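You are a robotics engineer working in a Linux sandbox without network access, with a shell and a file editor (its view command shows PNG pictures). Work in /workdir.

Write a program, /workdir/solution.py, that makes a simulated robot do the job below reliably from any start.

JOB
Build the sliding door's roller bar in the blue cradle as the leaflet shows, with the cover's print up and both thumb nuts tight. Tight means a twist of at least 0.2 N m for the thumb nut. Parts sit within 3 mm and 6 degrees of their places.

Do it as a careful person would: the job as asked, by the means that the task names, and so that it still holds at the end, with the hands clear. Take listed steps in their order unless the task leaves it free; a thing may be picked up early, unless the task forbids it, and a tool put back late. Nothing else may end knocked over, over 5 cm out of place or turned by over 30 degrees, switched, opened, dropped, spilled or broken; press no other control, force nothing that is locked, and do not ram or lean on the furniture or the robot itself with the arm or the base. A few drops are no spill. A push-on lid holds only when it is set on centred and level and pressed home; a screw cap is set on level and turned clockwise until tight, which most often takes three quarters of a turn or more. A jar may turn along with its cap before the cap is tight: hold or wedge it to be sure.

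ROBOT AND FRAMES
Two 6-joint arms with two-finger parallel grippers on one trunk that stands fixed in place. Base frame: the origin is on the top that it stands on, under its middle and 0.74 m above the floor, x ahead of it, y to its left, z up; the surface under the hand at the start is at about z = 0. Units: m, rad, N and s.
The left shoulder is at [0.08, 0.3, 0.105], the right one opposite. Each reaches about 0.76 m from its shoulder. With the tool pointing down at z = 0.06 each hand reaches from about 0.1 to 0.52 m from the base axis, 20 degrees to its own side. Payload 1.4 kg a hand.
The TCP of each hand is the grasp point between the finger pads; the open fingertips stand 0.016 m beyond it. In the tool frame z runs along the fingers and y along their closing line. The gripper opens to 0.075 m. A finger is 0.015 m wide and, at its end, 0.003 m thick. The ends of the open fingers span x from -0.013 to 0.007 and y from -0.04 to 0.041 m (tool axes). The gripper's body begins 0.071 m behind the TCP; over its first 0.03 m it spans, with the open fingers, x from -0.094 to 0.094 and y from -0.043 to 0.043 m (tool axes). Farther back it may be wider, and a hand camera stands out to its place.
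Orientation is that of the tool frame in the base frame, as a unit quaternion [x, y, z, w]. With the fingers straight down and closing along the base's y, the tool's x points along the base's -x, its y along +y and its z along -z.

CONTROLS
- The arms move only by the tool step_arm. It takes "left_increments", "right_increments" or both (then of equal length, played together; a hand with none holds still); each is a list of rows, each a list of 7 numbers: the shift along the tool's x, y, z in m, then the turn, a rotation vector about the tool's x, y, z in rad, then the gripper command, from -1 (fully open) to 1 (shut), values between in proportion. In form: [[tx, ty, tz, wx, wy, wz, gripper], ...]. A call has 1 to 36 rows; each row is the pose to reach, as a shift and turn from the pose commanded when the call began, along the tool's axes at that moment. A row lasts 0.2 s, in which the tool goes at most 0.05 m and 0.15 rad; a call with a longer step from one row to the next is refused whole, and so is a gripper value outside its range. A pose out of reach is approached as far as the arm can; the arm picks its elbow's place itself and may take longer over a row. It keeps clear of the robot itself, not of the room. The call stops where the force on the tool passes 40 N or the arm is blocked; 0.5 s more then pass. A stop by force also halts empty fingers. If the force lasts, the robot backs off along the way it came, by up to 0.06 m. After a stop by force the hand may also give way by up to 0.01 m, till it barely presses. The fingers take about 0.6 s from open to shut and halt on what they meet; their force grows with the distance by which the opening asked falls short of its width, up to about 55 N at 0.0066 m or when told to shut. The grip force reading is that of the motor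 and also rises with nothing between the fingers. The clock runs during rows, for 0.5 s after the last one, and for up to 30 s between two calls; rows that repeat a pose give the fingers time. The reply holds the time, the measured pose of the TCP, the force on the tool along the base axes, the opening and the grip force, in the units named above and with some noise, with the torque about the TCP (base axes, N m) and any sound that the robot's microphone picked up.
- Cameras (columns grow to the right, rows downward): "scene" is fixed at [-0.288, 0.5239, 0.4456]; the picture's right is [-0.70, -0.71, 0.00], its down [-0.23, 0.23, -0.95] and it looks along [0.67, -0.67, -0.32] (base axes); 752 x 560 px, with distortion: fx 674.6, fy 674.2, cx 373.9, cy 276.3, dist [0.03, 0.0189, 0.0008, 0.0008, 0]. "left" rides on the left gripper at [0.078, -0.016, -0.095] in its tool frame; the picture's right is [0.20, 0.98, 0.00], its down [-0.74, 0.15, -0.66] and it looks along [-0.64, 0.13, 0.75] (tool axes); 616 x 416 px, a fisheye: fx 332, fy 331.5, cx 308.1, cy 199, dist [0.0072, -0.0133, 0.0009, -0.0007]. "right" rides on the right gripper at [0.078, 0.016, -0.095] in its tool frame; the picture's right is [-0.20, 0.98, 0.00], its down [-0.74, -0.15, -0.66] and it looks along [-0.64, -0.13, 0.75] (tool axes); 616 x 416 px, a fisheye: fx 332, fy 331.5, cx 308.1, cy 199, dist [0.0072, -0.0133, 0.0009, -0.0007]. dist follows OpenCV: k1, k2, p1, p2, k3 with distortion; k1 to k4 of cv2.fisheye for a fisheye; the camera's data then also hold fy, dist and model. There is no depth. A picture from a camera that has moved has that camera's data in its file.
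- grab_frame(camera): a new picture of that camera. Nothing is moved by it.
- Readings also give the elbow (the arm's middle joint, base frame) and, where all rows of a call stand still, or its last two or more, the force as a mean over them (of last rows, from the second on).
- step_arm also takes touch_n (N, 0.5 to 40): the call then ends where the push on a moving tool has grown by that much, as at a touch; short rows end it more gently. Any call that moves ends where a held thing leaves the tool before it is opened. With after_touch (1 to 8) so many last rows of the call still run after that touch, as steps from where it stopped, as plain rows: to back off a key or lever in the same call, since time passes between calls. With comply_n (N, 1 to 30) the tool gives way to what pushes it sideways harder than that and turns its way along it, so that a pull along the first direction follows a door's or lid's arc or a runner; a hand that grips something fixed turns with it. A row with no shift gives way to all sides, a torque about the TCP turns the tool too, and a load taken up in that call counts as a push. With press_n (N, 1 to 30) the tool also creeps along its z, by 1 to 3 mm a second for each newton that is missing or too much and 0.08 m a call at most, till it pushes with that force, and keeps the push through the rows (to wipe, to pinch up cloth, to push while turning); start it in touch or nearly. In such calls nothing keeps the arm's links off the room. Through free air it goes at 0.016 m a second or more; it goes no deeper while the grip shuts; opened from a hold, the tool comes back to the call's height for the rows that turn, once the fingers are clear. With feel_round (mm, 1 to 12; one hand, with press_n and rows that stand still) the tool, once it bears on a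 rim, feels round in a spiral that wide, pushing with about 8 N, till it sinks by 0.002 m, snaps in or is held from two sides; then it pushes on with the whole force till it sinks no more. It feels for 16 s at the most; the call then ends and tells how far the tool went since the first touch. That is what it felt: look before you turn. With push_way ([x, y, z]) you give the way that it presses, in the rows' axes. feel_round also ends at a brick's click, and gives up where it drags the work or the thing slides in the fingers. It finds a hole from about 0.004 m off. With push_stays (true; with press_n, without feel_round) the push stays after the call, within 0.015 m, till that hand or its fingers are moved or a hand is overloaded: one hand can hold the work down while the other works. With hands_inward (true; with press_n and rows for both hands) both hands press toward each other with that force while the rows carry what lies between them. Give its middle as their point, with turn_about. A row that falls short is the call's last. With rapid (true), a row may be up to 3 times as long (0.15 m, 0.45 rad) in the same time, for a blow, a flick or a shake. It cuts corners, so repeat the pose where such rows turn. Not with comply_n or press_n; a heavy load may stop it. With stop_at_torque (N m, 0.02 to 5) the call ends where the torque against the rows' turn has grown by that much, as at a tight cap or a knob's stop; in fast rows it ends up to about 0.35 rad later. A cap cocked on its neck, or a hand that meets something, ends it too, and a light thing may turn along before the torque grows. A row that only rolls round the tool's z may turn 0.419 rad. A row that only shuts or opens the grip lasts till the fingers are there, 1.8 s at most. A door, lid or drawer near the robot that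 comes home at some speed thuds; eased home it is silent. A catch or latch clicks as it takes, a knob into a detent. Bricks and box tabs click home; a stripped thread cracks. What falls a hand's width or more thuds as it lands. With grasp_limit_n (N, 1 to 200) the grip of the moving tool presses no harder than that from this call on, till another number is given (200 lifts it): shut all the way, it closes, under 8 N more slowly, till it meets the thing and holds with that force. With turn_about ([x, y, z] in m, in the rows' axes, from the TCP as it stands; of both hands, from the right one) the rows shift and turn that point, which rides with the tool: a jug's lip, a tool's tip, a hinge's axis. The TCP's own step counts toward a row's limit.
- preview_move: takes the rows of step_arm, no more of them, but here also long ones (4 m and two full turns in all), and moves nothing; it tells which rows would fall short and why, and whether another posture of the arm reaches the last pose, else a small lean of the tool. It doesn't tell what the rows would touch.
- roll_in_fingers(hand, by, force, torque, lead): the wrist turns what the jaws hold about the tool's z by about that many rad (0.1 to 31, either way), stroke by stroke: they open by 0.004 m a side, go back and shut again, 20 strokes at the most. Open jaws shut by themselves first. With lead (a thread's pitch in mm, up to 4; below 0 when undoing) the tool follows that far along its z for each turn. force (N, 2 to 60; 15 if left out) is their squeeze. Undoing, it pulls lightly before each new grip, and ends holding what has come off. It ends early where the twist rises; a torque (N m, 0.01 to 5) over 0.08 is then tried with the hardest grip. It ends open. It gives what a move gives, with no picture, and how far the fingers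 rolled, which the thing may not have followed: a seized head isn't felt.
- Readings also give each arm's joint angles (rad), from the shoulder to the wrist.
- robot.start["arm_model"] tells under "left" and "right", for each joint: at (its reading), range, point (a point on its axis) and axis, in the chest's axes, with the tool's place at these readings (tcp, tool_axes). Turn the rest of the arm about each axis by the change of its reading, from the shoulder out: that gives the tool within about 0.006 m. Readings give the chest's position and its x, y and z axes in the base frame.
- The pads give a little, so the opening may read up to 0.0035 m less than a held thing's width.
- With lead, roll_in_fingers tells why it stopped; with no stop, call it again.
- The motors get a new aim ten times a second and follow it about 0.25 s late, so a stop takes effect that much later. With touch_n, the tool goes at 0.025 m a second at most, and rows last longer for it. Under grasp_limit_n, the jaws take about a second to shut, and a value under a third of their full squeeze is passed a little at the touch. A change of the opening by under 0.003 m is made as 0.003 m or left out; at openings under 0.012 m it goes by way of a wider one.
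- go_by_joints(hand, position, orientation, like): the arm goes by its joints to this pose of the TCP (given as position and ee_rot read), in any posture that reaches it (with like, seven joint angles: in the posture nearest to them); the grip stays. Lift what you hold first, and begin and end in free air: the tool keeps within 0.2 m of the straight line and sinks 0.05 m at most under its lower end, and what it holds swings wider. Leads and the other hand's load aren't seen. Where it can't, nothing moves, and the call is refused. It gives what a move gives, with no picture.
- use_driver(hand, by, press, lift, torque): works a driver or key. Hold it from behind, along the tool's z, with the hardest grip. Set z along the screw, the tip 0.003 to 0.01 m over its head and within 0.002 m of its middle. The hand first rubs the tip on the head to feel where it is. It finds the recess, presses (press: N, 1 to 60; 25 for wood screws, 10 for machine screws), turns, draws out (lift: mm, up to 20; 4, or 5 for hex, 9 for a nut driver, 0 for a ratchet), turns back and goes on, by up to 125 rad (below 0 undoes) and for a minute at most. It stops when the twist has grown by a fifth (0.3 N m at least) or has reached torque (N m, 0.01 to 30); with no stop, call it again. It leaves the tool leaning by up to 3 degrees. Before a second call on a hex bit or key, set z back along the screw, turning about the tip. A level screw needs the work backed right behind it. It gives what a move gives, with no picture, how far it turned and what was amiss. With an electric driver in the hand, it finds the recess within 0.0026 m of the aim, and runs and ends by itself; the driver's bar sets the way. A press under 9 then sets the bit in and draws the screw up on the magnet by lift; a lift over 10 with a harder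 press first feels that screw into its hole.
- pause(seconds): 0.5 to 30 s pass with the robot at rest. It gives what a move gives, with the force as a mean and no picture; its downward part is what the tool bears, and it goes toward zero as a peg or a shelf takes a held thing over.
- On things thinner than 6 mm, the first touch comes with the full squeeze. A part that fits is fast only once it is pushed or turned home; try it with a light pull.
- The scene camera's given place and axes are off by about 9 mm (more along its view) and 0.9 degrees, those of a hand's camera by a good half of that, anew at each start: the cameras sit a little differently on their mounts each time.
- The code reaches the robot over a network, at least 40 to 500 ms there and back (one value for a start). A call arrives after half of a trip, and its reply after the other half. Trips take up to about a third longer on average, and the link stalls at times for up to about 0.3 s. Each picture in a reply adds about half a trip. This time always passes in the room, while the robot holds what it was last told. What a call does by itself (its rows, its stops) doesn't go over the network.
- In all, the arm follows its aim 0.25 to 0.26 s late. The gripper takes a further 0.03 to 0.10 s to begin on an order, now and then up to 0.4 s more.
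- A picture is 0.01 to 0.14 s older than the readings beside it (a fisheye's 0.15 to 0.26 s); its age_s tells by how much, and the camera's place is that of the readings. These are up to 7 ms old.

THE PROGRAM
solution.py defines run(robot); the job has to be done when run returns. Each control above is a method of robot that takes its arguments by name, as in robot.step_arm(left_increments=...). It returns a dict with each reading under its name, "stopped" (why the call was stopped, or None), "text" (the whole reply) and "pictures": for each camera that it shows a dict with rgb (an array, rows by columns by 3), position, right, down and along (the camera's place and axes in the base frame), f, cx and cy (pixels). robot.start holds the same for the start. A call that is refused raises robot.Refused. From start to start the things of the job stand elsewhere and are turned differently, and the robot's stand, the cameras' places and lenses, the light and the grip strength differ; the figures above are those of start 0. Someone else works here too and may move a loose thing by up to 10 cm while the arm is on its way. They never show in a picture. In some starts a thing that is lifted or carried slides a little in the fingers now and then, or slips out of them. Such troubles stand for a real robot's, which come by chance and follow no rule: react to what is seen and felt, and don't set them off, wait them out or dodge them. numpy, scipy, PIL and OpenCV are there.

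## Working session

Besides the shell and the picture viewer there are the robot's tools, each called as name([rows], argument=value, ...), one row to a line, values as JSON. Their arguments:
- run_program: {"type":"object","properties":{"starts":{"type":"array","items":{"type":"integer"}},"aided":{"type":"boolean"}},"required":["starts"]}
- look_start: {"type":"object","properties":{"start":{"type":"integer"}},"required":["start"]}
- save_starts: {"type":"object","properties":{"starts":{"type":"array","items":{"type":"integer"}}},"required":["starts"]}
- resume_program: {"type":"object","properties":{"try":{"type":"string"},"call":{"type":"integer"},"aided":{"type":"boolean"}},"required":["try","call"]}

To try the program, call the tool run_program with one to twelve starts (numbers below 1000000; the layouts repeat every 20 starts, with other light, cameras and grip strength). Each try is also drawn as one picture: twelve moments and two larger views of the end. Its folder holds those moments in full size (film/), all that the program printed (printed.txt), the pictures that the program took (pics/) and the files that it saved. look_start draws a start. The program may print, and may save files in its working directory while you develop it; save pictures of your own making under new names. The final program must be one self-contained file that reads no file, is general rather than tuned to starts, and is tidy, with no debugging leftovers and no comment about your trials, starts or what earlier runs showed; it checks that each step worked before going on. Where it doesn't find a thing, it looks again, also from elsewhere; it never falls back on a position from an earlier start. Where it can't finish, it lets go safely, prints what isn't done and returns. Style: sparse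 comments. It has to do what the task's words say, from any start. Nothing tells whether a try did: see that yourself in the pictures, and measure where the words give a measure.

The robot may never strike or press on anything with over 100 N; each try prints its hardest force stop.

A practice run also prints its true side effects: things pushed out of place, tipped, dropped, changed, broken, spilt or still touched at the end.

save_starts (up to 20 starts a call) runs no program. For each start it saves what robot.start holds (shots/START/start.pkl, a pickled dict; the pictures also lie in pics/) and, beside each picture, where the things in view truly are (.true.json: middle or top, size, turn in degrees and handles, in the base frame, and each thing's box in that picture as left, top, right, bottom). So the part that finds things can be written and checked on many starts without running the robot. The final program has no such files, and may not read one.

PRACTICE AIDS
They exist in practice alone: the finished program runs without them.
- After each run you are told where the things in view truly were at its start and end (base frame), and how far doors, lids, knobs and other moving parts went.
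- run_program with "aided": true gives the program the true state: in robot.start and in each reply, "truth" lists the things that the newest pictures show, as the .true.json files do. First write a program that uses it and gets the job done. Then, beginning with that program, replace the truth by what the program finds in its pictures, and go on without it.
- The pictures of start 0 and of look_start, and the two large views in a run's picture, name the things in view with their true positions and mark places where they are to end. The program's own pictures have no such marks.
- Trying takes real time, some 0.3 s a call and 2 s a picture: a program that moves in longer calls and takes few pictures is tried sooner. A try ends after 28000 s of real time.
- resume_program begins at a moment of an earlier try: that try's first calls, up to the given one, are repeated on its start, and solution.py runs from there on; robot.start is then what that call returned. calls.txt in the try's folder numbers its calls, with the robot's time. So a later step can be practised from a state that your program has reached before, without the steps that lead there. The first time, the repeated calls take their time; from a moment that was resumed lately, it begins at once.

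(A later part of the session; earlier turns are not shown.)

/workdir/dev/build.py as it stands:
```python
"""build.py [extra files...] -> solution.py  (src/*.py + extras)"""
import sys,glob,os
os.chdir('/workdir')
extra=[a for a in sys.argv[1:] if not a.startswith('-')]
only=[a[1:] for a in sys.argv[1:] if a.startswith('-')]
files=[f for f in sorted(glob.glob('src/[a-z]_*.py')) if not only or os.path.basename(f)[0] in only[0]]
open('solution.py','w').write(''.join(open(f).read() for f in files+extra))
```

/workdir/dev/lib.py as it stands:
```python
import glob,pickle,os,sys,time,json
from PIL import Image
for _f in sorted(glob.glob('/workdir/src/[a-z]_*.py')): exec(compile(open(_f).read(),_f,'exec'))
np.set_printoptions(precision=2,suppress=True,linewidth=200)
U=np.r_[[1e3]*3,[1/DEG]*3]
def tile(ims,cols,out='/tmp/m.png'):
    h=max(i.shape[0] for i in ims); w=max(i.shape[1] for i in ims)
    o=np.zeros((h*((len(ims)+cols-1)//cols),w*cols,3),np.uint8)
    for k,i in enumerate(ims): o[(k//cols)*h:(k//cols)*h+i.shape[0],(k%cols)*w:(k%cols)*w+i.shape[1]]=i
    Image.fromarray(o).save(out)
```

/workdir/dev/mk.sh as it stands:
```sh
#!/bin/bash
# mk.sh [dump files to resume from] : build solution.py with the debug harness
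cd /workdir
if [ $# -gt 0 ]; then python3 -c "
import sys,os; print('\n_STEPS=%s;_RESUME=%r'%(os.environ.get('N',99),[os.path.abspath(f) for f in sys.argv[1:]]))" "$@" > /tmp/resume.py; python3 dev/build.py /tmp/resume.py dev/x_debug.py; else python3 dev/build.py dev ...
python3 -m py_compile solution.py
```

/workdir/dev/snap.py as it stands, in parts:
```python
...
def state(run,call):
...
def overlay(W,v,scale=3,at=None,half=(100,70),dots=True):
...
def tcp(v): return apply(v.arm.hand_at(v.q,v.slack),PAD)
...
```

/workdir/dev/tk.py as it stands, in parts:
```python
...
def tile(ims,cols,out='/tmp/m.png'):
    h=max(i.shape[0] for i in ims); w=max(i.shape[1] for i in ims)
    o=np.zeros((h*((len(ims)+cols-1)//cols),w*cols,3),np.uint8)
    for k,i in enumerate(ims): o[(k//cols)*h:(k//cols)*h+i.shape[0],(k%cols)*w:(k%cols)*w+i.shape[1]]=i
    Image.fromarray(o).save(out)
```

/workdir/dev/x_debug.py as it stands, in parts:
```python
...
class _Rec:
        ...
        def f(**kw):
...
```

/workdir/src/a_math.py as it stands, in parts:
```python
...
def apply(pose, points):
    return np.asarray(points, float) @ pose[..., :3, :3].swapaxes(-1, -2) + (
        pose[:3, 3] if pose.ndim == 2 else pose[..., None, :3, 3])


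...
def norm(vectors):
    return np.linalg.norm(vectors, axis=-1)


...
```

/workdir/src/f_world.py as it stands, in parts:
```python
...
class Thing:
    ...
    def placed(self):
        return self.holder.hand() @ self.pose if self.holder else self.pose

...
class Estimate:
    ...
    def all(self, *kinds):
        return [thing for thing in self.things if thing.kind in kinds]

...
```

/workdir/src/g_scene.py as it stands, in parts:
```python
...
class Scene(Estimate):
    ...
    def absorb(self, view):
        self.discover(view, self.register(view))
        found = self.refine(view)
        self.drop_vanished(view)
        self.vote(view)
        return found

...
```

run_program(starts=[203,206,208,209,210,213,214,215,216,217])

```text
start 203: the program ran to its end; ended at 1499 s after 603 calls; force stops 0; side effects: none; picture: runs/040_start203/film.png
truly, at the start (base frame, m): axle plate middle [0.397, 0.214, 0.029], turned 74.0 degrees; flanged bush middle [0.355, 0.093, 0.008], turned -144.0 degrees; grooved wheel middle [0.318, -0.53, 0.006], turned -26.0 degrees; flanged bush middle [0.245, 0.169, 0.008], turned -80.0 degrees; flanged bush middle [0.5, 0.144, 0.008], turned -68.0 degrees; grooved wheel middle [0.415, -0.556, 0.006], turned -61.0 degrees; flanged bush middle [0.394, -0.186, 0.008], turned 110.0 degrees; grooved wheel middle [0.129, -0.439, 0.006], turned -45.0 degrees; end buffer middle [0.249, -0.183, 0.008], turned -58.0 degrees; spacer sleeve middle [0.178, 0.222, 0.008], turned 156.0 degrees; end buffer middle [0.528, -0.139, 0.008], turned -172.0 degrees; track guide middle [0.094, -0.149, 0.008], turned -154.0 degrees; cover plate middle [0.494, -0.38, 0.016], turned -91.0 degrees; thumb nut middle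 [0.436, -0.139, 0.007], turned 41.0 degrees; thumb nut middle [0.286, -0.436, 0.007], turned 34.0 degrees; plate rest middle [0.494, -0.38, 0.007], turned -91.0 degrees
truly, at the end (base frame, m): axle plate middle [0.33, -0.15, 0.042], turned -90.0 degrees; flanged bush middle [0.319, -0.196, 0.036], turned -140.0 degrees; grooved wheel middle [0.32, -0.106, 0.036], turned 49.0 degrees; flanged bush middle [0.32, -0.106, 0.036], turned -126.0 degrees; grooved wheel middle [0.321, -0.046, 0.036], turned -120.0 degrees; flanged bush middle [0.319, -0.256, 0.036], turned -138.0 degrees; grooved wheel middle [0.32, -0.196, 0.036], turned -17.0 degrees; flanged bush middle [0.321, -0.046, 0.036], turned 153.0 degrees; grooved wheel middle [0.318, -0.256, 0.036], turned -1.0 degrees; end buffer middle [0.331, -0.008, 0.036], turned 90.0 degrees; spacer sleeve middle [0.343, -0.076, 0.036], turned 49.0 degrees; end buffer middle [0.329, -0.293, 0.036], turned -90.0 degrees; track guide middle [0.321, -0.15, 0.036], turned -90.0 degrees; cover plate middle [0.33, -0.15, 0.046], turned -91.0 degrees; thumb nut middle [0.343, -0.075, 0.055], turned 24.0 degrees; thumb nut middle [0.342, -0.225, 0.055], turned 48.0 degrees
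The roller bar is built and both nuts are tight.
calls 603 pics 151 sim 1499 cpu 62

start 206: the program ran to its end; ended at 1660 s after 632 calls; force stops 0; side effects: none; picture: runs/040_start206/film.png
truly, at the start (base frame, m): axle plate middle [0.212, 0.131, 0.031], turned 178.0 degrees; flanged bush middle [0.523, -0.148, 0.008], turned 28.0 degrees; grooved wheel middle [0.202, -0.541, 0.006], turned 135.0 degrees; flanged bush middle [0.613, 0.004, 0.008], turned -64.0 degrees; grooved wheel middle [0.139, -0.401, 0.006], turned 80.0 degrees; flanged bush middle [0.249, -0.022, 0.008], turned 75.0 degrees; grooved wheel middle [0.352, -0.523, 0.006], turned 6.0 degrees; flanged bush middle [0.506, 0.147, 0.008], turned 31.0 degrees; grooved wheel middle [0.18, -0.331, 0.006], turned -157.0 degrees; spacer sleeve middle [0.483, 0.095, 0.008], turned -100.0 degrees; end buffer middle [0.446, -0.229, 0.008], turned -104.0 degrees; spacer sleeve middle [0.254, -0.116, 0.008], turned -38.0 degrees; end buffer middle [0.17, 0.123, 0.008], turned -44.0 degrees; track guide middle [0.236, -0.167, 0.008], turned 172.0 degrees; cover plate middle [0.48, -0.42, 0.016], turned -98.0 degrees; thumb nut middle [0.393, -0.367, 0.007], turned -149.0 degrees
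truly, at the end (base frame, m): axle plate middle [0.33, -0.251, 0.042], turned -90.0 degrees; grooved wheel middle [0.32, -0.206, 0.036], turned -136.0 degrees; grooved wheel middle [0.319, -0.355, 0.036], turned 108.0 degrees; flanged bush middle [0.321, -0.145, 0.036], turned 92.0 degrees; grooved wheel middle [0.32, -0.145, 0.036], turned 65.0 degrees; grooved wheel middle [0.319, -0.295, 0.036], turned -158.0 degrees; spacer sleeve middle [0.341, -0.325, 0.036], turned -177.0 degrees; end buffer middle [0.331, -0.108, 0.036], turned -90.0 degrees; spacer sleeve middle [0.342, -0.176, 0.036], turned -57.0 degrees; end buffer middle [0.329, -0.392, 0.036], turned 90.0 degrees; track guide middle [0.32, -0.25, 0.036], turned -90.0 degrees; cover plate middle [0.33, -0.25, 0.046], turned -91.0 degrees; thumb nut middle [0.342, -0.326, 0.055], turned 179.0 degrees; thumb nut middle [0.343, -0.176, 0.055], turned 34.0 degrees; plate rest middle [0.48, -0.42, 0.007], turned -98.0 degrees
The roller bar is built and both nuts are tight.
calls 632 pics 151 sim 1660 cpu 76

start 208: the program ran to its end; ended at 1663 s after 570 calls; force stops 0; side effects: none; picture: runs/040_start208/film.png
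truly, at the start (base frame, m): axle plate middle [0.256, -0.111, 0.023], turned 102.0 degrees; flanged bush middle [0.352, 0.151, 0.008], turned -47.0 degrees; grooved wheel middle [0.275, -0.479, 0.006], turned 93.0 degrees; flanged bush middle [0.101, 0.025, 0.008], turned -108.0 degrees; grooved wheel middle [0.206, -0.365, 0.006], turned -42.0 degrees; flanged bush middle [0.502, 0.108, 0.008], turned 171.0 degrees; grooved wheel middle [0.233, -0.28, 0.006], turned -169.0 degrees; flanged bush middle [0.124, 0.069, 0.008], turned 149.0 degrees; grooved wheel middle [0.369, -0.681, 0.006], turned 71.0 degrees; spacer sleeve middle [0.115, 0.169, 0.008], turned 171.0 degrees; end buffer middle [0.396, 0.002, 0.008], turned -178.0 degrees; end buffer middle [0.407, 0.191, 0.008], turned 114.0 degrees; track guide middle [0.182, -0.606, 0.008], turned -105.0 degrees; cover plate middle [0.442, -0.329, 0.016], turned -95.0 degrees; thumb nut middle [0.175, -0.42, 0.007], turned 11.0 degrees; thumb nut middle [0.361, -0.614, 0.007], turned 16.0 degrees
truly, at the end (base frame, m): axle plate middle [0.33, -0.25, 0.042], turned -90.0 degrees; flanged bush middle [0.321, -0.145, 0.036], turned -42.0 degrees; grooved wheel middle [0.319, -0.295, 0.036], turned 153.0 degrees; grooved wheel middle [0.32, -0.205, 0.036], turned 32.0 degrees; grooved wheel middle [0.321, -0.146, 0.036], turned -170.0 degrees; grooved wheel middle [0.319, -0.355, 0.036], turned 100.0 degrees; end buffer middle [0.331, -0.108, 0.036], turned -90.0 degrees; spacer sleeve middle [0.342, -0.175, 0.036], turned 156.0 degrees; end buffer middle [0.329, -0.392, 0.036], turned -91.0 degrees; track guide middle [0.321, -0.25, 0.036], turned -91.0 degrees; cover plate middle [0.329, -0.249, 0.046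], turned -90.0 degrees; thumb nut middle [0.343, -0.175, 0.055], turned 42.0 degrees; thumb nut middle [0.341, -0.325, 0.055], turned 30.0 degrees; plate rest middle [0.442, -0.329, 0.007], turned -95.0 degrees
The roller bar is built and both nuts are tight.
calls 570 pics 147 sim 1663 cpu 62

start 209: the program ran to its end; ended at 1561 s after 599 calls; force stops 0; side effects: none; picture: runs/040_start209/film.png
truly, at the start (base frame, m): axle plate middle [0.385, 0.456, 0.018], turned -132.0 degrees; flanged bush middle [0.63, 0.561, 0.008], turned 98.0 degrees; flanged bush middle [0.361, 0.343, 0.008], turned 167.0 degrees; grooved wheel middle [0.094, 0.084, 0.006], turned -17.0 degrees; flanged bush middle [0.211, 0.308, 0.008], turned 70.0 degrees; grooved wheel middle [0.305, -0.12, 0.006], turned 49.0 degrees; flanged bush middle [0.635, 0.501, 0.008], turned 174.0 degrees; grooved wheel middle [0.159, 0.059, 0.006], turned -130.0 degrees; spacer sleeve middle [0.519, 0.381, 0.008], turned -99.0 degrees; end buffer middle [0.674, 0.402, 0.008], turned 81.0 degrees; spacer sleeve middle [0.576, 0.165, 0.008], turned -82.0 degrees; end buffer middle [0.428, 0.612, 0.008], turned 100.0 degrees; track guide middle [0.449, 0.188, 0.008], turned -167.0 degrees; cover plate middle [0.29, -0.007, 0.016], turned -135.0 degrees; thumb nut middle [0.147, 0.228, 0.007], turned 167.0 degrees; thumb nut middle [0.201, 0.252, 0.007], turned 60.0 degrees
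truly, at the end (base frame, m): axle plate middle [0.34, 0.226, 0.042], turned -135.0 degrees; grooved wheel middle [0.257, 0.159, 0.036], turned 87.0 degrees; grooved wheel middle [0.364, 0.265, 0.036], turned 56.0 degrees; grooved wheel middle [0.3, 0.202, 0.036], turned 107.0 degrees; grooved wheel middle [0.406, 0.307, 0.036], turned -72.0 degrees; end buffer middle [0.238, 0.127, 0.036], turned -134.0 degrees; end buffer middle [0.441, 0.326, 0.036], turned 45.0 degrees; track guide middle [0.333, 0.233, 0.036], turned -135.0 degrees; cover plate middle [0.34, 0.227, 0.046], turned -136.0 degrees; thumb nut middle [0.295, 0.165, 0.055], turned 178.0 degrees; thumb nut middle [0.401, 0.27, 0.055], turned 48.0 degrees; box of wood screws middle [0.198, -0.354, 0.026], turned -126.0 degrees; plate rest middle [0.29, -0.007, 0.007], turned -135.0 degrees
The roller bar is built and both nuts are tight.
calls 599 pics 143 sim 1561 cpu 70

start 210: the program ran to its end; ended at 1839 s after 622 calls; force stops 0; side effects: none; picture: runs/040_start210/film.png
truly, at the start (base frame, m): axle plate middle [0.347, 0.535, 0.029], turned -118.0 degrees; flanged bush middle [0.148, 0.284, 0.008], turned 55.0 degrees; grooved wheel middle [0.141, -0.166, 0.006], turned -39.0 degrees; flanged bush middle [0.163, 0.18, 0.008], turned 4.0 degrees; grooved wheel middle [0.185, -0.298, 0.006], turned -77.0 degrees; flanged bush middle [0.167, 0.121, 0.008], turned -39.0 degrees; grooved wheel middle [0.325, -0.215, 0.006], turned -34.0 degrees; flanged bush middle [0.26, 0.392, 0.008], turned 47.0 degrees; grooved wheel middle [0.225, -0.12, 0.006], turned -133.0 degrees; spacer sleeve middle [0.209, 0.153, 0.008], turned -91.0 degrees; end buffer middle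 [0.253, 0.535, 0.008], turned -104.0 degrees; spacer sleeve middle [0.21, 0.394, 0.008], turned -80.0 degrees; end buffer middle [0.383, 0.597, 0.008], turned -121.0 degrees; track guide middle [0.244, 0.253, 0.008], turned 151.0 degrees; cover plate middle [0.46, -0.081, 0.016], turned -93.0 degrees; thumb nut middle [0.101, 0.013, 0.007], turned -140.0 degrees
truly, at the end (base frame, m): axle plate middle [0.33, 0.15, 0.042], turned -90.0 degrees; grooved wheel middle [0.32, 0.044, 0.036], turned 22.0 degrees; grooved wheel middle [0.32, 0.105, 0.036], turned 133.0 degrees; grooved wheel middle [0.32, 0.194, 0.036], turned 56.0 degrees; grooved wheel middle [0.32, 0.255, 0.036], turned -73.0 degrees; end buffer middle [0.331, 0.291, 0.036], turned -91.0 degrees; end buffer middle [0.329, 0.008, 0.036], turned 90.0 degrees; track guide middle [0.321, 0.15, 0.036], turned -90.0 degrees; cover plate middle [0.329, 0.15, 0.046], turned -90.0 degrees; thumb nut middle [0.342, 0.074, 0.055], turned -104.0 degrees; thumb nut middle [0.342, 0.224, 0.055], turned 3.0 degrees; plate rest middle [0.451, 0.395, 0.007], turned -89.0 degrees; plate rest middle [0.459, -0.081, 0.007], turned -93.0 degrees; box of wood screws middle [0.64, -0.36, 0.026], turned -81.0 degrees
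The roller bar is built and both nuts are tight.
calls 622 pics 157 sim 1838 cpu 69

start 213: the program ran to its end; ended at 1738 s after 589 calls; force stops 0; side effects: none; picture: runs/040_start213/film.png
truly, at the start (base frame, m): axle plate middle [0.212, 0.171, 0.018], turned -103.0 degrees; flanged bush middle [0.422, 0.24, 0.008], turned -121.0 degrees; grooved wheel middle [0.351, -0.462, 0.006], turned 106.0 degrees; flanged bush middle [0.256, -0.158, 0.008], turned -80.0 degrees; grooved wheel middle [0.16, -0.306, 0.006], turned 55.0 degrees; flanged bush middle [0.185, -0.14, 0.008], turned -155.0 degrees; grooved wheel middle [0.311, -0.544, 0.006], turned 64.0 degrees; flanged bush middle [0.429, -0.061, 0.008], turned -95.0 degrees; grooved wheel middle [0.236, -0.253, 0.006], turned -115.0 degrees; spacer sleeve middle [0.417, 0.401, 0.008], turned 11.0 degrees; end buffer middle [0.206, -0.084, 0.008], turned 10.0 degrees; spacer sleeve middle [0.341, 0.156, 0.008], turned -156.0 degrees; end buffer middle [0.23, 0.077, 0.008], turned 161.0 degrees; track guide middle [0.507, -0.095, 0.008], turned 165.0 degrees; cover plate middle [0.426, -0.29, 0.016], turned -87.0 degrees; thumb nut middle [0.23, -0.319, 0.007], turned -26.0 degrees
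truly, at the end (base frame, m): axle plate middle [0.33, -0.1, 0.042], turned -90.0 degrees; flanged bush middle [0.32, -0.205, 0.036], turned 119.0 degrees; grooved wheel middle [0.321, -0.056, 0.036], turned -180.0 degrees; flanged bush middle [0.32, -0.145, 0.036], turned -56.0 degrees; grooved wheel middle [0.319, -0.206, 0.036], turned 69.0 degrees; flanged bush middle [0.321, -0.055, 0.036], turned -158.0 degrees; grooved wheel middle [0.319, -0.145, 0.036], turned 138.0 degrees; flanged bush middle [0.321, 0.005, 0.036], turned -52.0 degrees; grooved wheel middle [0.321, 0.005, 0.036], turned -70.0 degrees; spacer sleeve middle [0.343, -0.025, 0.036], turned -4.0 degrees; end buffer middle [0.331, 0.042, 0.036], turned 90.0 degrees; spacer sleeve middle [0.342, -0.175, 0.036], turned 157.0 degrees; end buffer middle [0.33, -0.243, 0.036], turned -90.0 degrees; track guide middle [0.321, -0.1, 0.036], turned -90.0 degrees; cover plate middle [0.329, -0.1, 0.046], turned -90.0 degrees; thumb nut middle [0.343, -0.025, 0.055], turned -20.0 degrees
The roller bar is built and both nuts are tight.
calls 589 pics 147 sim 1737 cpu 71

start 214: the program ran to its end; ended at 2438 s after 1125 calls; force stops 0; side effects: none; picture: runs/040_start214/film.png
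truly, at the start (base frame, m): axle plate middle [0.17, -0.033, 0.028], turned 75.0 degrees; flanged bush middle [0.448, 0.399, 0.008], turned 179.0 degrees; grooved wheel middle [0.151, -0.076, 0.006], turned 73.0 degrees; flanged bush middle [0.219, 0.198, 0.008], turned 70.0 degrees; grooved wheel middle [0.373, -0.263, 0.006], turned 119.0 degrees; flanged bush middle [0.137, 0.185, 0.008], turned -155.0 degrees; flanged bush middle [0.213, 0.389, 0.008], turned -159.0 degrees; grooved wheel middle [0.239, -0.402, 0.006], turned -34.0 degrees; spacer sleeve middle [0.447, 0.288, 0.008], turned -79.0 degrees; end buffer middle [0.339, 0.212, 0.008], turned -93.0 degrees; spacer sleeve middle [0.546, 0.169, 0.008], turned 81.0 degrees; end buffer middle [0.23, 0.294, 0.008], turned 159.0 degrees; track guide middle [0.478, -0.001, 0.008], turned -155.0 degrees; cover plate middle [0.46, -0.25, 0.016], turned -90.0 degrees; thumb nut middle [0.297, -0.314, 0.007], turned -157.0 degrees; thumb nut middle [0.361, -0.354, 0.007], turned 136.0 degrees
truly, at the end (base frame, m): 
Not done: nut, nut.
calls 1125 pics 329 sim 2438 cpu 136

start 215: the program ran to its end; ended at 1578 s after 597 calls; force stops 0; side effects: none; picture: runs/040_start215/film.png
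truly, at the start (base frame, m): axle plate middle [0.423, 0.52, 0.027], turned -174.0 degrees; flanged bush middle [0.13, 0.376, 0.008], turned 126.0 degrees; grooved wheel middle [0.249, -0.059, 0.006], turned -50.0 degrees; flanged bush middle [-0.014, 0.474, 0.008], turned 72.0 degrees; grooved wheel middle [0.249, -0.228, 0.006], turned -85.0 degrees; flanged bush middle [0.121, 0.532, 0.008], turned -38.0 degrees; grooved wheel middle [0.471, 0.007, 0.006], turned 44.0 degrees; flanged bush middle [0.207, 0.495, 0.008], turned -38.0 degrees; grooved wheel middle [0.16, -0.094, 0.006], turned 92.0 degrees; spacer sleeve middle [0.358, 0.676, 0.008], turned -37.0 degrees; end buffer middle [0.298, 0.666, 0.008], turned -177.0 degrees; spacer sleeve middle [0.142, 0.602, 0.008], turned -6.0 degrees; end buffer middle [0.118, 0.21, 0.008], turned 137.0 degrees; track guide middle [0.389, -0.186, 0.008], turned 33.0 degrees; cover plate middle [0.373, 0.045, 0.016], turned -96.0 degrees; thumb nut middle [0.236, -0.177, 0.007], turned 101.0 degrees
truly, at the end (base frame, m): axle plate middle [0.28, 0.2, 0.042], turned -90.0 degrees; grooved wheel middle [0.27, 0.305, 0.036], turned 24.0 degrees; grooved wheel middle [0.269, 0.154, 0.036], turned -11.0 degrees; grooved wheel middle [0.269, 0.095, 0.036], turned 73.0 degrees; grooved wheel middle [0.27, 0.245, 0.036], turned -180.0 degrees; end buffer middle [0.281, 0.342, 0.036], turned -90.0 degrees; end buffer middle [0.279, 0.058, 0.036], turned 90.0 degrees; track guide middle [0.271, 0.2, 0.036], turned -91.0 degrees; cover plate middle [0.279, 0.199, 0.046], turned -90.0 degrees; thumb nut middle [0.293, 0.275, 0.055], turned -49.0 degrees; thumb nut middle [0.292, 0.125, 0.055], turned 106.0 degrees;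 plate rest middle [0.452, 0.411, 0.007], turned -87.0 degrees; box of wood screws middle [0.59, -0.31, 0.026], turned -81.0 degrees; plate rest middle [0.372, 0.045, 0.007], turned -96.0 degrees
The roller bar is built and both nuts are tight.
calls 597 pics 146 sim 1578 cpu 61

start 216: the program ran to its end; ended at 1534 s after 600 calls; force stops 0; side effects: none; picture: runs/040_start216/film.png
truly, at the start (base frame, m): axle plate middle [0.39, 0.328, 0.019], turned 165.0 degrees; flanged bush middle [0.288, 0.081, 0.008], turned -142.0 degrees; grooved wheel middle [0.196, -0.209, 0.006], turned -37.0 degrees; flanged bush middle [0.481, -0.101, 0.008], turned 61.0 degrees; grooved wheel middle [0.192, -0.34, 0.006], turned -126.0 degrees; flanged bush middle [0.265, 0.328, 0.008], turned 64.0 degrees; grooved wheel middle [0.327, -0.366, 0.006], turned -9.0 degrees; flanged bush middle [0.348, 0.188, 0.008], turned 117.0 degrees; grooved wheel middle [0.313, -0.492, 0.006], turned -59.0 degrees; spacer sleeve middle [0.184, 0.01, 0.008], turned 76.0 degrees; end buffer middle [0.162, -0.062, 0.008], turned 100.0 degrees; spacer sleeve middle [0.106, 0.14, 0.008], turned 46.0 degrees; end buffer middle [0.585, 0.119, 0.008], turned 110.0 degrees; track guide middle [0.227, -0.46, 0.008], turned 72.0 degrees; cover plate middle [0.464, -0.352, 0.016], turned -90.0 degrees; thumb nut middle [0.396, -0.325, 0.007], turned 14.0 degrees
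truly, at the end (base frame, m): axle plate middle [0.33, -0.15, 0.042], turned -90.0 degrees; flanged bush middle [0.321, -0.105, 0.036], turned -155.0 degrees; grooved wheel middle [0.321, -0.045, 0.036], turned -23.0 degrees; grooved wheel middle [0.319, -0.255, 0.036], turned -36.0 degrees; grooved wheel middle [0.32, -0.195, 0.036], turned 83.0 degrees; flanged bush middle [0.321, -0.045, 0.036], turned 73.0 degrees; grooved wheel middle [0.321, -0.106, 0.036], turned 1.0 degrees; end buffer middle [0.331, -0.008, 0.036], turned 89.0 degrees; end buffer middle [0.329, -0.292, 0.036], turned -90.0 degrees; track guide middle [0.321, -0.15, 0.036], turned -91.0 degrees; cover plate middle [0.33, -0.15, 0.046], turned -90.0 degrees; thumb nut middle [0.343, -0.075, 0.055], turned 28.0 degrees; thumb nut middle [0.342, -0.225, 0.055], turned 6.0 degrees; plate rest middle [0.464, -0.352, 0.007], turned -90.0 degrees; plate rest middle [0.46, 0.05, 0.007], turned -90.0 degrees
The roller bar is built and both nuts are tight.
calls 600 pics 144 sim 1534 cpu 70

start 217: the program ran to its end; ended at 1634 s after 595 calls; force stops 0; side effects: none; picture: runs/040_start217/film.png
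truly, at the start (base frame, m): axle plate middle [0.668, 0.528, 0.018], turned -22.0 degrees; flanged bush middle [0.631, 0.329, 0.008], turned -130.0 degrees; grooved wheel middle [0.3, 0.177, 0.006], turned -121.0 degrees; flanged bush middle [0.501, 0.168, 0.008], turned -135.0 degrees; grooved wheel middle [0.035, 0.114, 0.006], turned -8.0 degrees; flanged bush middle [0.362, 0.323, 0.008], turned 56.0 degrees; grooved wheel middle [0.233, 0.127, 0.006], turned 140.0 degrees; flanged bush middle [0.481, 0.408, 0.008], turned -54.0 degrees; grooved wheel middle [0.265, 0.271, 0.006], turned 117.0 degrees; spacer sleeve middle [0.558, 0.382, 0.008], turned 150.0 degrees; end buffer middle [0.523, 0.482, 0.008], turned -135.0 degrees; spacer sleeve middle [0.43, 0.412, 0.008], turned 126.0 degrees; end buffer middle [0.354, 0.452, 0.008], turned -161.0 degrees; track guide middle [0.415, 0.301, 0.008], turned 108.0 degrees; cover plate middle [0.335, -0.036, 0.016], turned -153.0 degrees; thumb nut middle [0.474, 0.1, 0.007], turned 148.0 degrees
truly, at the end (base frame, m): axle plate middle [0.41, 0.156, 0.042], turned -135.0 degrees; grooved wheel middle [0.478, 0.236, 0.036], turned -106.0 degrees; grooved wheel middle [0.328, 0.089, 0.036], turned 21.0 degrees; grooved wheel middle [0.435, 0.194, 0.036], turned 170.0 degrees; grooved wheel middle [0.37, 0.132, 0.036], turned 56.0 degrees; end buffer middle [0.309, 0.056, 0.036], turned -136.0 degrees; end buffer middle [0.511, 0.255, 0.036], turned -135.0 degrees; track guide middle [0.404, 0.162, 0.036], turned -136.0 degrees; cover plate middle [0.41, 0.156, 0.046], turned -136.0 degrees; thumb nut middle [0.472, 0.2, 0.055], turned 115.0 degrees; thumb nut middle [0.365, 0.094, 0.055], turned 150.0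 degrees; box of wood screws middle [0.269, -0.424, 0.026], turned -126.0 degrees; contact glue tube middle [-0.071, -0.764, 0.075], turned -144.0 degrees
The roller bar is built and both nuts are tight.
calls 595 pics 145 sim 1634 cpu 74
```

```bash
cd /workdir && python3 dev/build.py; cat dev/sk.sh; grep -n "\] fit\|\] tighten\|\] inspect" runs/040_start214/log.txt | sed -n '13,40p'; n=$(grep -n "fit cover" runs/040_start214/log.txt | head -1 | cut -d: -f1); sed -n "$n,+75p" runs/040_start214/log.txt | grep -v arrive | cut -c1-170
```

```text
#!/bin/bash
# sk.sh run from to : skeleton of the log between calls
awk -v a=$2 -v b=$3 '{if(match($0,/#[0-9]+/)) c=substr($0,RSTART+1,RLENGTH-1)+0; if(c>=a&&c<=b) print}' runs/$1/log.txt | grep -v "travel.*True\|arrive.*True\|-> True\|-> None $\|hover\|touch_n" | grep -v "look .*#[0-9]* jump \[[^]]*\]\( slid [^]]*\]\)\?$" | sed 's/jump \[[^]]*\]//; s/slid \[[^]]*\]//; s/  */ /g; s/ -> {[^}]*}//' | cut -c1-${W:-120} | uniq | head -${N:-40}
320:[797 #329] fit buffer@[-142    0]
340:[836 #347] fit buffer@[142   0]
374:[928 #384] fit cover@[0 0]
397:[969 #403] fit nut@[-75  12]
656:[1446 #646] inspect nut@[-75  12]
659:[1454 #648] fit nut@[-75  12]
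934:[1943 #908] inspect nut@[-75  12]
937:[1950 #910] fit nut@[-75  12]
1146:[2413 #1119] inspect nut@[-75  12]
[928 #384] fit cover@[0 0]
  plan cover@[0 0] -> (4.78 cover[ 461 -243   14] R 19 T[ 461 -242   27] None) pitch 0 lean 0 width 46
  look R -> {cover:1.00 buffer:0.99 cradle:0.81} #386 jump [ 0.3  0.   0.2 -0.   0.   0. ]
  plan cover@[0 0] -> (4.73 cover[ 461 -243   14] R 19 T[ 461 -242   27] None) pitch 0 lean 0 width 46
  [934 #386] grasp (4.73 cover[ 461 -243   14] R 19 T[ 461 -242   27] None)
    -> cover(held) width 45.3
  [943 #390] insert R cover@[0 0]
    look R -> {cover:0.99 cradle:1.00 guide:1.00} #392 jump [-0.  -0.2  0.1  0.  -0.   0. ] slid [ 0.4  0.  -0.4 -0.  -0.  -0. ]
    look R -> {cover:1.00 cradle:1.00 guide:1.00} #394 jump [ 0.4  0.   0.2 -0.   0.1  0. ] slid [ 0.   0.  -0.1 -0.1  0.   0. ]
    look R -> {cover:0.98 cradle:1.00 guide:1.00} #396 jump [ 0.2 -0.2  0.   0.   0.   0. ] slid [ 0.   0.  -0.1 -0.  -0.   0. ]
    hover [-0.6  0.7 19.8 -0.  -0.   0. ]
    down [ 1.2  0.1  0.3  0.1 -0.6 -0.3]
    look R -> {cover:0.98 cradle:1.00 guide:0.89} #399 jump [-0.2  0.1 -0.1  0.  -0.   0. ] slid [ 0.  -0.   0.1  0.  -0.4  0. ]
    look R -> {cover:0.62 cradle:1.00 guide:1.00} #403 jump [-0.8  0.5 -0.3 -0.1 -0.2 -0.2]
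    refind  cover[328 -44  44] arr  -> 1 
    released [ 0.9 -0.  -0.1  0.1  0.  -0.3] True
    -> True 
  -> cover[328 -44  44] 
[969 #403] fit nut@[-75  12]
  travel R [0.52, -0.2, 1.73, 1.35, 1.57, -0.0] -> True 
  look R -> {cover:0.97 plate:0.89 cradle:1.00} #405 jump [ 0.3 -0.2 -0.2 -0.   0.   0.1] new ['nut[ 364 -347    0]']
  plan nut@[-75  12] -> (4.67 nut[ 364 -347    0] R 6 T[ 363 -346   21] None) pitch 10 lean 0 width 26
  look R -> {nut:1.00} #408 jump [-0.   0.   0.3  0.  -0.   0. ]
  plan nut@[-75  12] -> (3.1 nut[ 364 -347    0] R 6 T[ 363 -347   21] None) pitch 10 lean 0 width 26
  [984 #408] grasp (3.1 nut[ 364 -347    0] R 6 T[ 363 -347   21] None)
    -> nut(held) width 25.3
  [993 #412] insert R nut@[-75  12]
    #413 step_arm {} F [-0.8, -0.3, -0.6] T 0.0 w 0.0 | stopped in row 13 (right hand): the held thing left the tool; the commanded pose is now the measured one
    travel R [0.52, -0.2, 1.73, 1.35, 1.57, -0.0] -> True 
    look R -> {cover:0.98 plate:0.94 cradle:0.99} #416 jump [ 0.1 -0.  -0.1 -0.   0.  -0. ] new ['nut[ 438 -269    0]']
    dropped
    -> False 
  plan nut@[-75  12] -> (5.08 nut[ 438 -269    0] R 6 T[ 438 -267   21] None) pitch 10 lean 0 width 26
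  look R -> {nut:0.73 cradle:1.00} #419 jump [ 0.2 -0.1 -0.   0.   0.   0. ]
  plan nut@[-75  12] -> (5.64 nut[ 439 -267    0] R 7 T[ 437 -267   22] None) pitch 18 lean 0 width 26
  look R -> {nut:0.87} #421 jump [-1.2  0.4 -0.3 -0.1 -0.3 -0. ]
  plan nut@[-75  12] -> (2.54 nut[ 438 -268    0] R 6 T[ 437 -268   21] None) pitch 10 lean 0 width 26
  [1017 #421] grasp (2.54 nut[ 438 -268    0] R 6 T[ 437 -268   21] None)
    -> nut(held) width 25.3
  [1027 #425] insert R nut@[-75  12]
    look R -> {nut:0.86 cover:0.99 plate:0.89} #427 jump [ 0.5 -0.2  0.5  0.   0.1 -0.1] slid [ 0.4  0.1  1.1  0.1  0.7 -0. ]
    look R -> {nut:0.91 cover:0.99 plate:0.43} #429 jump [ 0.1 -0.   0.1 -0.   0.  -0. ] slid [-0.2  0.   0.4 -0.   0.3  0. ]
    hover [-0.7 -0.2  9.8  0.   0.3 -0. ]
    down [-1.4  0.4 -2.  -0.3  0.  -0. ]
    look R -> {nut:0.82 cover:0.99 plate:0.39} #432 jump [ 0.4 -0.4  0.  -0.   0.1  0.1] slid [-0.1  0.   0.5  0.   0.6 -0. ]
    look R -> {cover:0.99 plate:0.56 cradle:1.00} #436 jump [-0.2 -0.  -0.   0.  -0.  -0. ]
    released [-0.4  0.1 -3.5 -0.3 -0.  -0. ] False
    -> False 
  plan nut@[-75  12] -> (2.36 nut[339  31  51] L 6 T[338  32  72] None) pitch 10 lean 0 width 26
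  travel R [-0.87, -0.26, 1.99, 1.41, 1.57, -0.0] -> True 
  look L -> {cover:1.00 plate:0.69 cradle:0.98} #441 jump [ 0.5  0.1  0.2  0.   0.1 -0.1] new ['nut[ 257 -282    0]']
  plan nut@[-75  12] -> (1.92 nut[339  32  50] L 6 T[338  32  72] None) pitch 10 lean 0 width 26
  [1066 #441] grasp (1.92 nut[339  32  50] L 6 T[338  32  72] None)
    -> nut(held) width 25.3
  [1075 #445] insert L nut@[-75  12]
    look L -> {nut:1.00 cover:1.00 plate:0.86} #447 jump [-0.1 -0.5  0.   0.  -0.   0.2] slid [ 0.1 -0.   0.6 -0.1  0.2  0. ]
    look L -> {nut:1.00 cover:0.90 plate:0.74} #449 jump [ 0.1  0.6 -0.1 -0.1  0.  -0.1] slid [-0.1  0.   0.1 -0.  -0.1  0. ]
    hover [-0.   0.3  7.6 -0.2 -0.4 -0. ]
    down [ 0.1  0.1 -4.3  0.1 -0.2  0. ]
```

View /workdir/runs/040_start214/film.png

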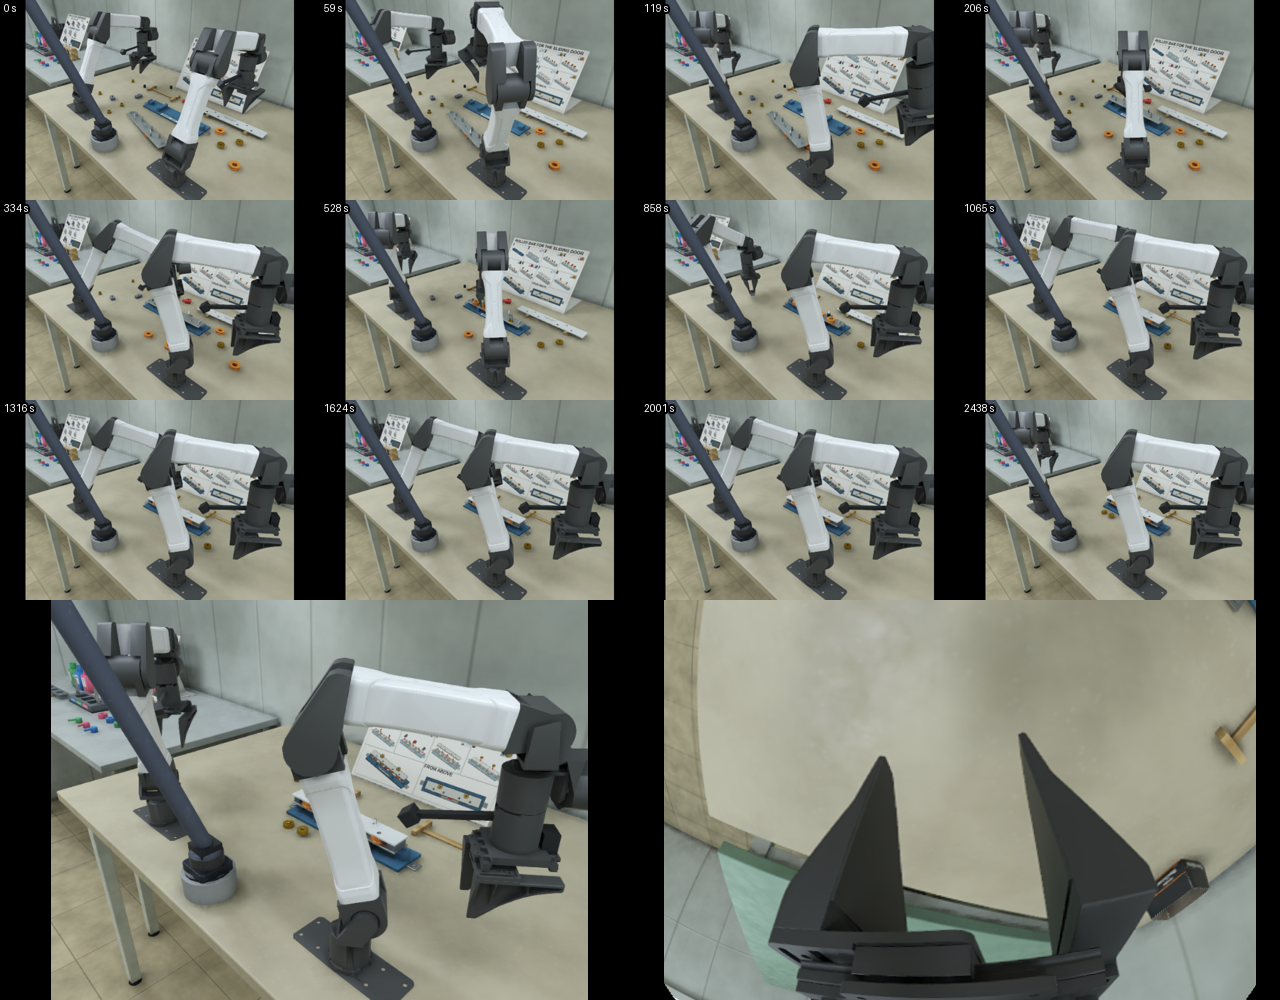

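```bash
cd /workdir && cat > dev/cl.py <<'E'
"""cl.py run kind calls... : raw close-ups (top) and overlays (bottom) of the nearest thing of that kind"""
from snap import *
os.chdir('/workdir'); run,kind=sys.argv[1:3]; A=[];B=[]
for c in sys.argv[3:]:
    W,v=state(run,int(c)); f=W.absorb(v); t=min(W.all(kind),key=lambda t:norm(t.placed()[:3,3]-tcp(v))); at=apply(t.placed(),t.shape.middle)
    A.append(overlay(W,v,2,at,(50,45),False)); B.append(overlay(W,v,2,at,(50,45))); cv2.putText(A[-1],'%s %.2f'%(c,f.get(t,-1)),(3,16),0,.55,(255,255,0),2)
tile(A+B,len(A))
E
OMP_NUM_THREADS=1 python3 dev/cl.py runs/040_start214 nut 408 416 419 421 427 436 441; grep "released\|down\|put_aside\|dropped" runs/040_start214/log.txt | sed -n '38,200p' | tr -s ' ' | cut -c1-50 | awk 'NR%6==0' | head -24; cat dev/x_fault.py dev/mkf.sh; grep -c dropped runs/0{31,34,40}_*/log.txt | tr '\n' ' ' | sed 's#runs/##g; s#/log.txt##g'
```

```text
 down [ 0.1 -0.4 -4.3 0.2 0.1 -0. ]
 down [ 0.4 -0.3 -4. 0.2 -0. -0. ]
 down [ 0.3 -0.3 -3.3 0.1 -0.1 0. ]
 down [-0.3 0. -3.6 0.2 -0.3 0. ]
 down [ 1.1 0.3 -4. 0.2 -0.1 0. ]
 down [ 0.3 -0.4 -3.7 -0. -0.3 -0. ]
 down [ 0.7 -0. -3.6 0. -0.1 -0. ]
 down [ 0.3 -0. -3.8 0.2 -0.2 0. ]
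 down [ 0.3 1.1 4.1 0. -0.1 0. ]
 down [ 0.6 0.6 4.8 0.3 -0. 0. ]
 down [-0.7 0.2 9.2 -0.2 -1. -0. ]
 down [-0.4 0. 10. -0.4 0.2 0. ]
 dropped
 [2374 #1104] set_down L T[250 25 0]


# test harness only: lets carried things fall at a random moment
_FR=np.random.default_rng(int(''.join(c for c in os.getcwd()[-12:] if c.isdigit()) or 0))
_fsend=Mover.send; _fbring=Builder.bring; _ffit=Builder.fit
def _send2(s,arm,aims,**o):
    if _S.get('drop') and arm.held and len(aims)>8:
        _S['drop']=False; k=int(_FR.integers(2,min(19,len(aims)-4))); w=arm.holding[1]; call=s.call
        def c(name,**kw):
            rows=kw[arm.side+'_increments']; rows[k+5:]=[]
            for r in rows[k:k+4]: r[6]=float(1-2*(w+0.006)/OPEN)
            d=dict(call(name,**kw)); d['stopped']='the held thing left the tool'; _log('FAULT',arm.held.kind,'row',k,'#%d'%_S['calls'],_fmt(arm.held.placed())); return d
        s.call=c
        try: r=_fsend(s,arm,aims,**o)
        finally: del s.call
        s.sync(arm); _fsend(s,arm,[arm.aim]*2); return r
    return _fsend(s,arm,aims,**o)
def _bring2(s,arm,*a):
    _S['drop']=_S.get('armed',0)>0; _S['armed']=_S.get('armed',0)-1
    try: return _fbring(s,arm,*a)
    finally: _S['drop']=False
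def _fit3(s,step):
    if step not in _S.setdefault('had',[]): _S['had'].append(step); _S['armed']=int(_FR.random()+_FP.get(step.kind,_FP['*']))
    return _ffit(s,step)
Mover.send=_send2; Builder.bring=_bring2; Builder.fit=_fit3
if _FP.get('skip'):
    PATIENCE=_FP['skip']
    def _as(s):
        while s.steps:
            st=s.steps[0]
            if st.kind=='plate':
                if not s.persist(s.carry_out,st): return
            else:
                try: ok=s.fit(st)
                except Exception: _log(traceback.format_exc()); ok=False; s.stand_back()
                if not ok: print('failed',_fmt(st))
            s.steps.pop(0)
    Builder.assemble=_as
    Mover.search.__defaults__=(8,)
if _FP.get('stop'): STEPS=STEPS[:_FP['stop']]
#!/bin/bash
# mkf.sh "{'*':1,'skip':150}" [dumps]: debug build with injected drops
cd /workdir; P=$1; shift; dev/mk.sh "$@"; echo "_FP=$P" >> solution.py; cat dev/x_fault.py >> solution.py; python3 -m py_compile solution.py
031_start102:0 031_start105:0 031_start108:1 031_start110:0 031_start111:0 031_start112:0 031_start113:0 031_start114:0 031_start116:0 031_start119:0 034_start160:0 034_start161:0 034_start163:2 034_start164:0 034_start166:1 034_start167:0 034_start169:0 034_start175:0 034_start177:0 034_start178:0 040_start203:0 040_start206:0 040_start208:0 040_start209:0 040_start210:0 040_start213:0 040_start214:2 040_start215:0 040_start216:0 040_start217:0 
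```

View /tmp/m.png

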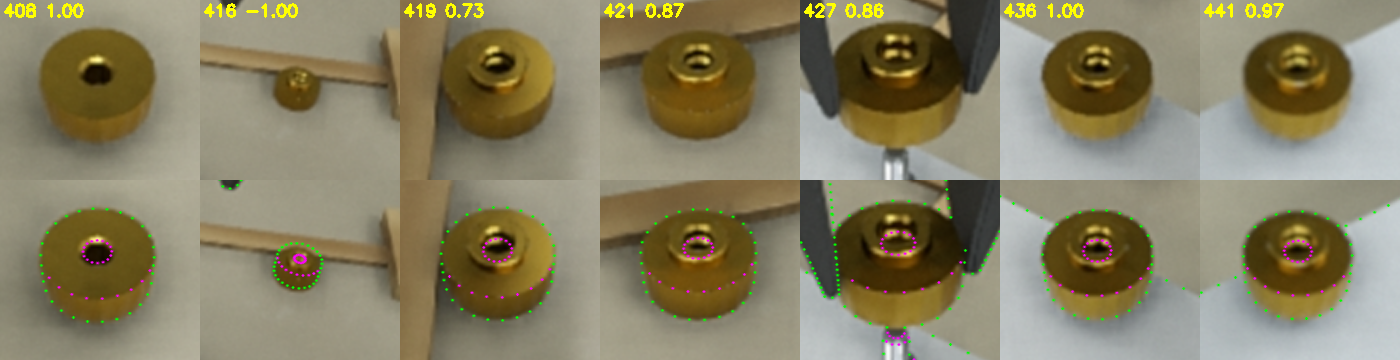

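```bash
cd /workdir; grep -h -B8 "left the tool" runs/0{28,31,34,40}_*/log.txt | grep -o "insert [LR] [a-z]*\|[a-z]*(held)\|stopped in row [0-9]*" | tr '\n' ' '; echo; grep -c FAULT runs/*/log.txt | grep -v ":0" | tr '\n' ' '; cat dev/drops.py; cat dev/t40.py
```

```text
nut(held) insert R nut stopped in row 12 stopped in row 8 cover(held) insert R cover stopped in row 7 stopped in row 7 cover(held) insert R cover stopped in row 15 cover(held) insert R cover stopped in row 12 nut(held) insert R nut stopped in row 13 stopped in row 6 
runs/030_start82/log.txt:15 runs/030_start85/log.txt:13 runs/030_start88/log.txt:14 runs/030_start90/log.txt:16 runs/030_start93/log.txt:15 runs/030_start96/log.txt:14 runs/032_start120/log.txt:4 runs/032_start123/log.txt:1 runs/032_start124/log.txt:4 runs/032_start126/log.txt:1 runs/032_start127/log.txt:4 runs/032_start129/log.txt:4 runs/032_start135/log.txt:1 runs/032_start137/log.txt:4 runs/032_start138/log.txt:4 runs/032_start139/log.txt:3 import sys,pickle,numpy as np,re
NAME={'axle plate':'plate','cover plate':'cover','track guide':'guide','flanged bush':'bush','grooved wheel':'wheel','spacer sleeve':'spacer','end buffer':'buffer','thumb nut':'nut'}
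def drops(run):
    L=pickle.load(open(run+'/log.pkl','rb')); log=open(run+'/log.txt').read()
    for m in re.finditer(r'FAULT (\w+) row (\d+) #(\d+) T\[(.*)\]',log):
        kind,c,p=m[1],int(m[3]),np.array(m[4].split(),float)/1e3
        old=[np.array(t['centre']) for n,k,d in L[:c] for t in d.get('truth') or [] if NAME.get(t['name'])==kind]; hit=None
        for i in range(c,min(c+25,len(L))):
            new=[t for t in L[i][2].get('truth') or [] if NAME.get(t['name'])==kind and all(np.linalg.norm(o-t['centre'])>0.002 for o in old)]
            if new: hit=i,min(new,key=lambda t:np.linalg.norm(p-t['centre'])); break
        yield kind,int(m[2]),c,p,hit
if __name__=='__main__':
    for run in sys.argv[1:]:
        print(run[-2:],' | '.join('%s r%d #%d '%(k[:3],r,c)+('?' if not h else 'd%d z%d t%d'%(1e3*np.linalg.norm((p-h[1]['centre'])[:2]),h[1]['centre'][2]*1e3,h[1]['tilt'])) for k,r,c,p,h in drops(run)))
from snap import *
from drops import drops,NAME
ims=[]
for run in sys.argv[2:]:
  S,L=snaps(run)
  for kind,row,c,p,hit in drops(run):
    if kind in LONG or kind not in sys.argv[1] or hit and hit[1]['tilt'] in (0,180) and hit[1]['centre'][2]<0.009: continue
    calls=[]
    for s in S:
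        if s[0]>c+1 and len(calls)<4 and s[0]<c+16: calls.append(s[0])
    V=[]; t=hit and hit[1]; print(run[-2:],kind,c,t and ((np.array(t['centre'])*1e3),t['tilt']),end=' ')
    for k in calls:
        W,v=state(run,k); W.trodden[:]=True; W.absorb(v)
        for u in V: u.arm=[a for a in W.arms if a.side==u.arm.side][0]
        V.append(v); W.views=list(V); sh=SHAPES[kind]; t0=time.time(); ok=0
        for fits in list(W.stray_poses(sh)):
            th=W.add(Thing(kind,fits[0][0]),np.zeros(6)); sc=fits[0][1]
            share=W.refind(v,th,[f[0] for f in fits if f[1]>sc-0.1],[2*MM]*3+[.1,.1,.1*sh.sided]); m=apply(th.pose,sh.middle)
            if sc>0.15: print('\n     #%d'%k,(m*1e3).round(),'tilt %d (%d) score %.2f share %.2f %.1fs'%(tilt_of(th.pose)/DEG,tilt_of(fits[0][0])/DEG,sc,share,time.time()-t0),end=''); ims.append(overlay(W,v,3,m,(32,28)))
            ok|=share>0.7 and sc>0.3; W.forget(th)
        if ok: break
    print()
tile(ims,7)
```

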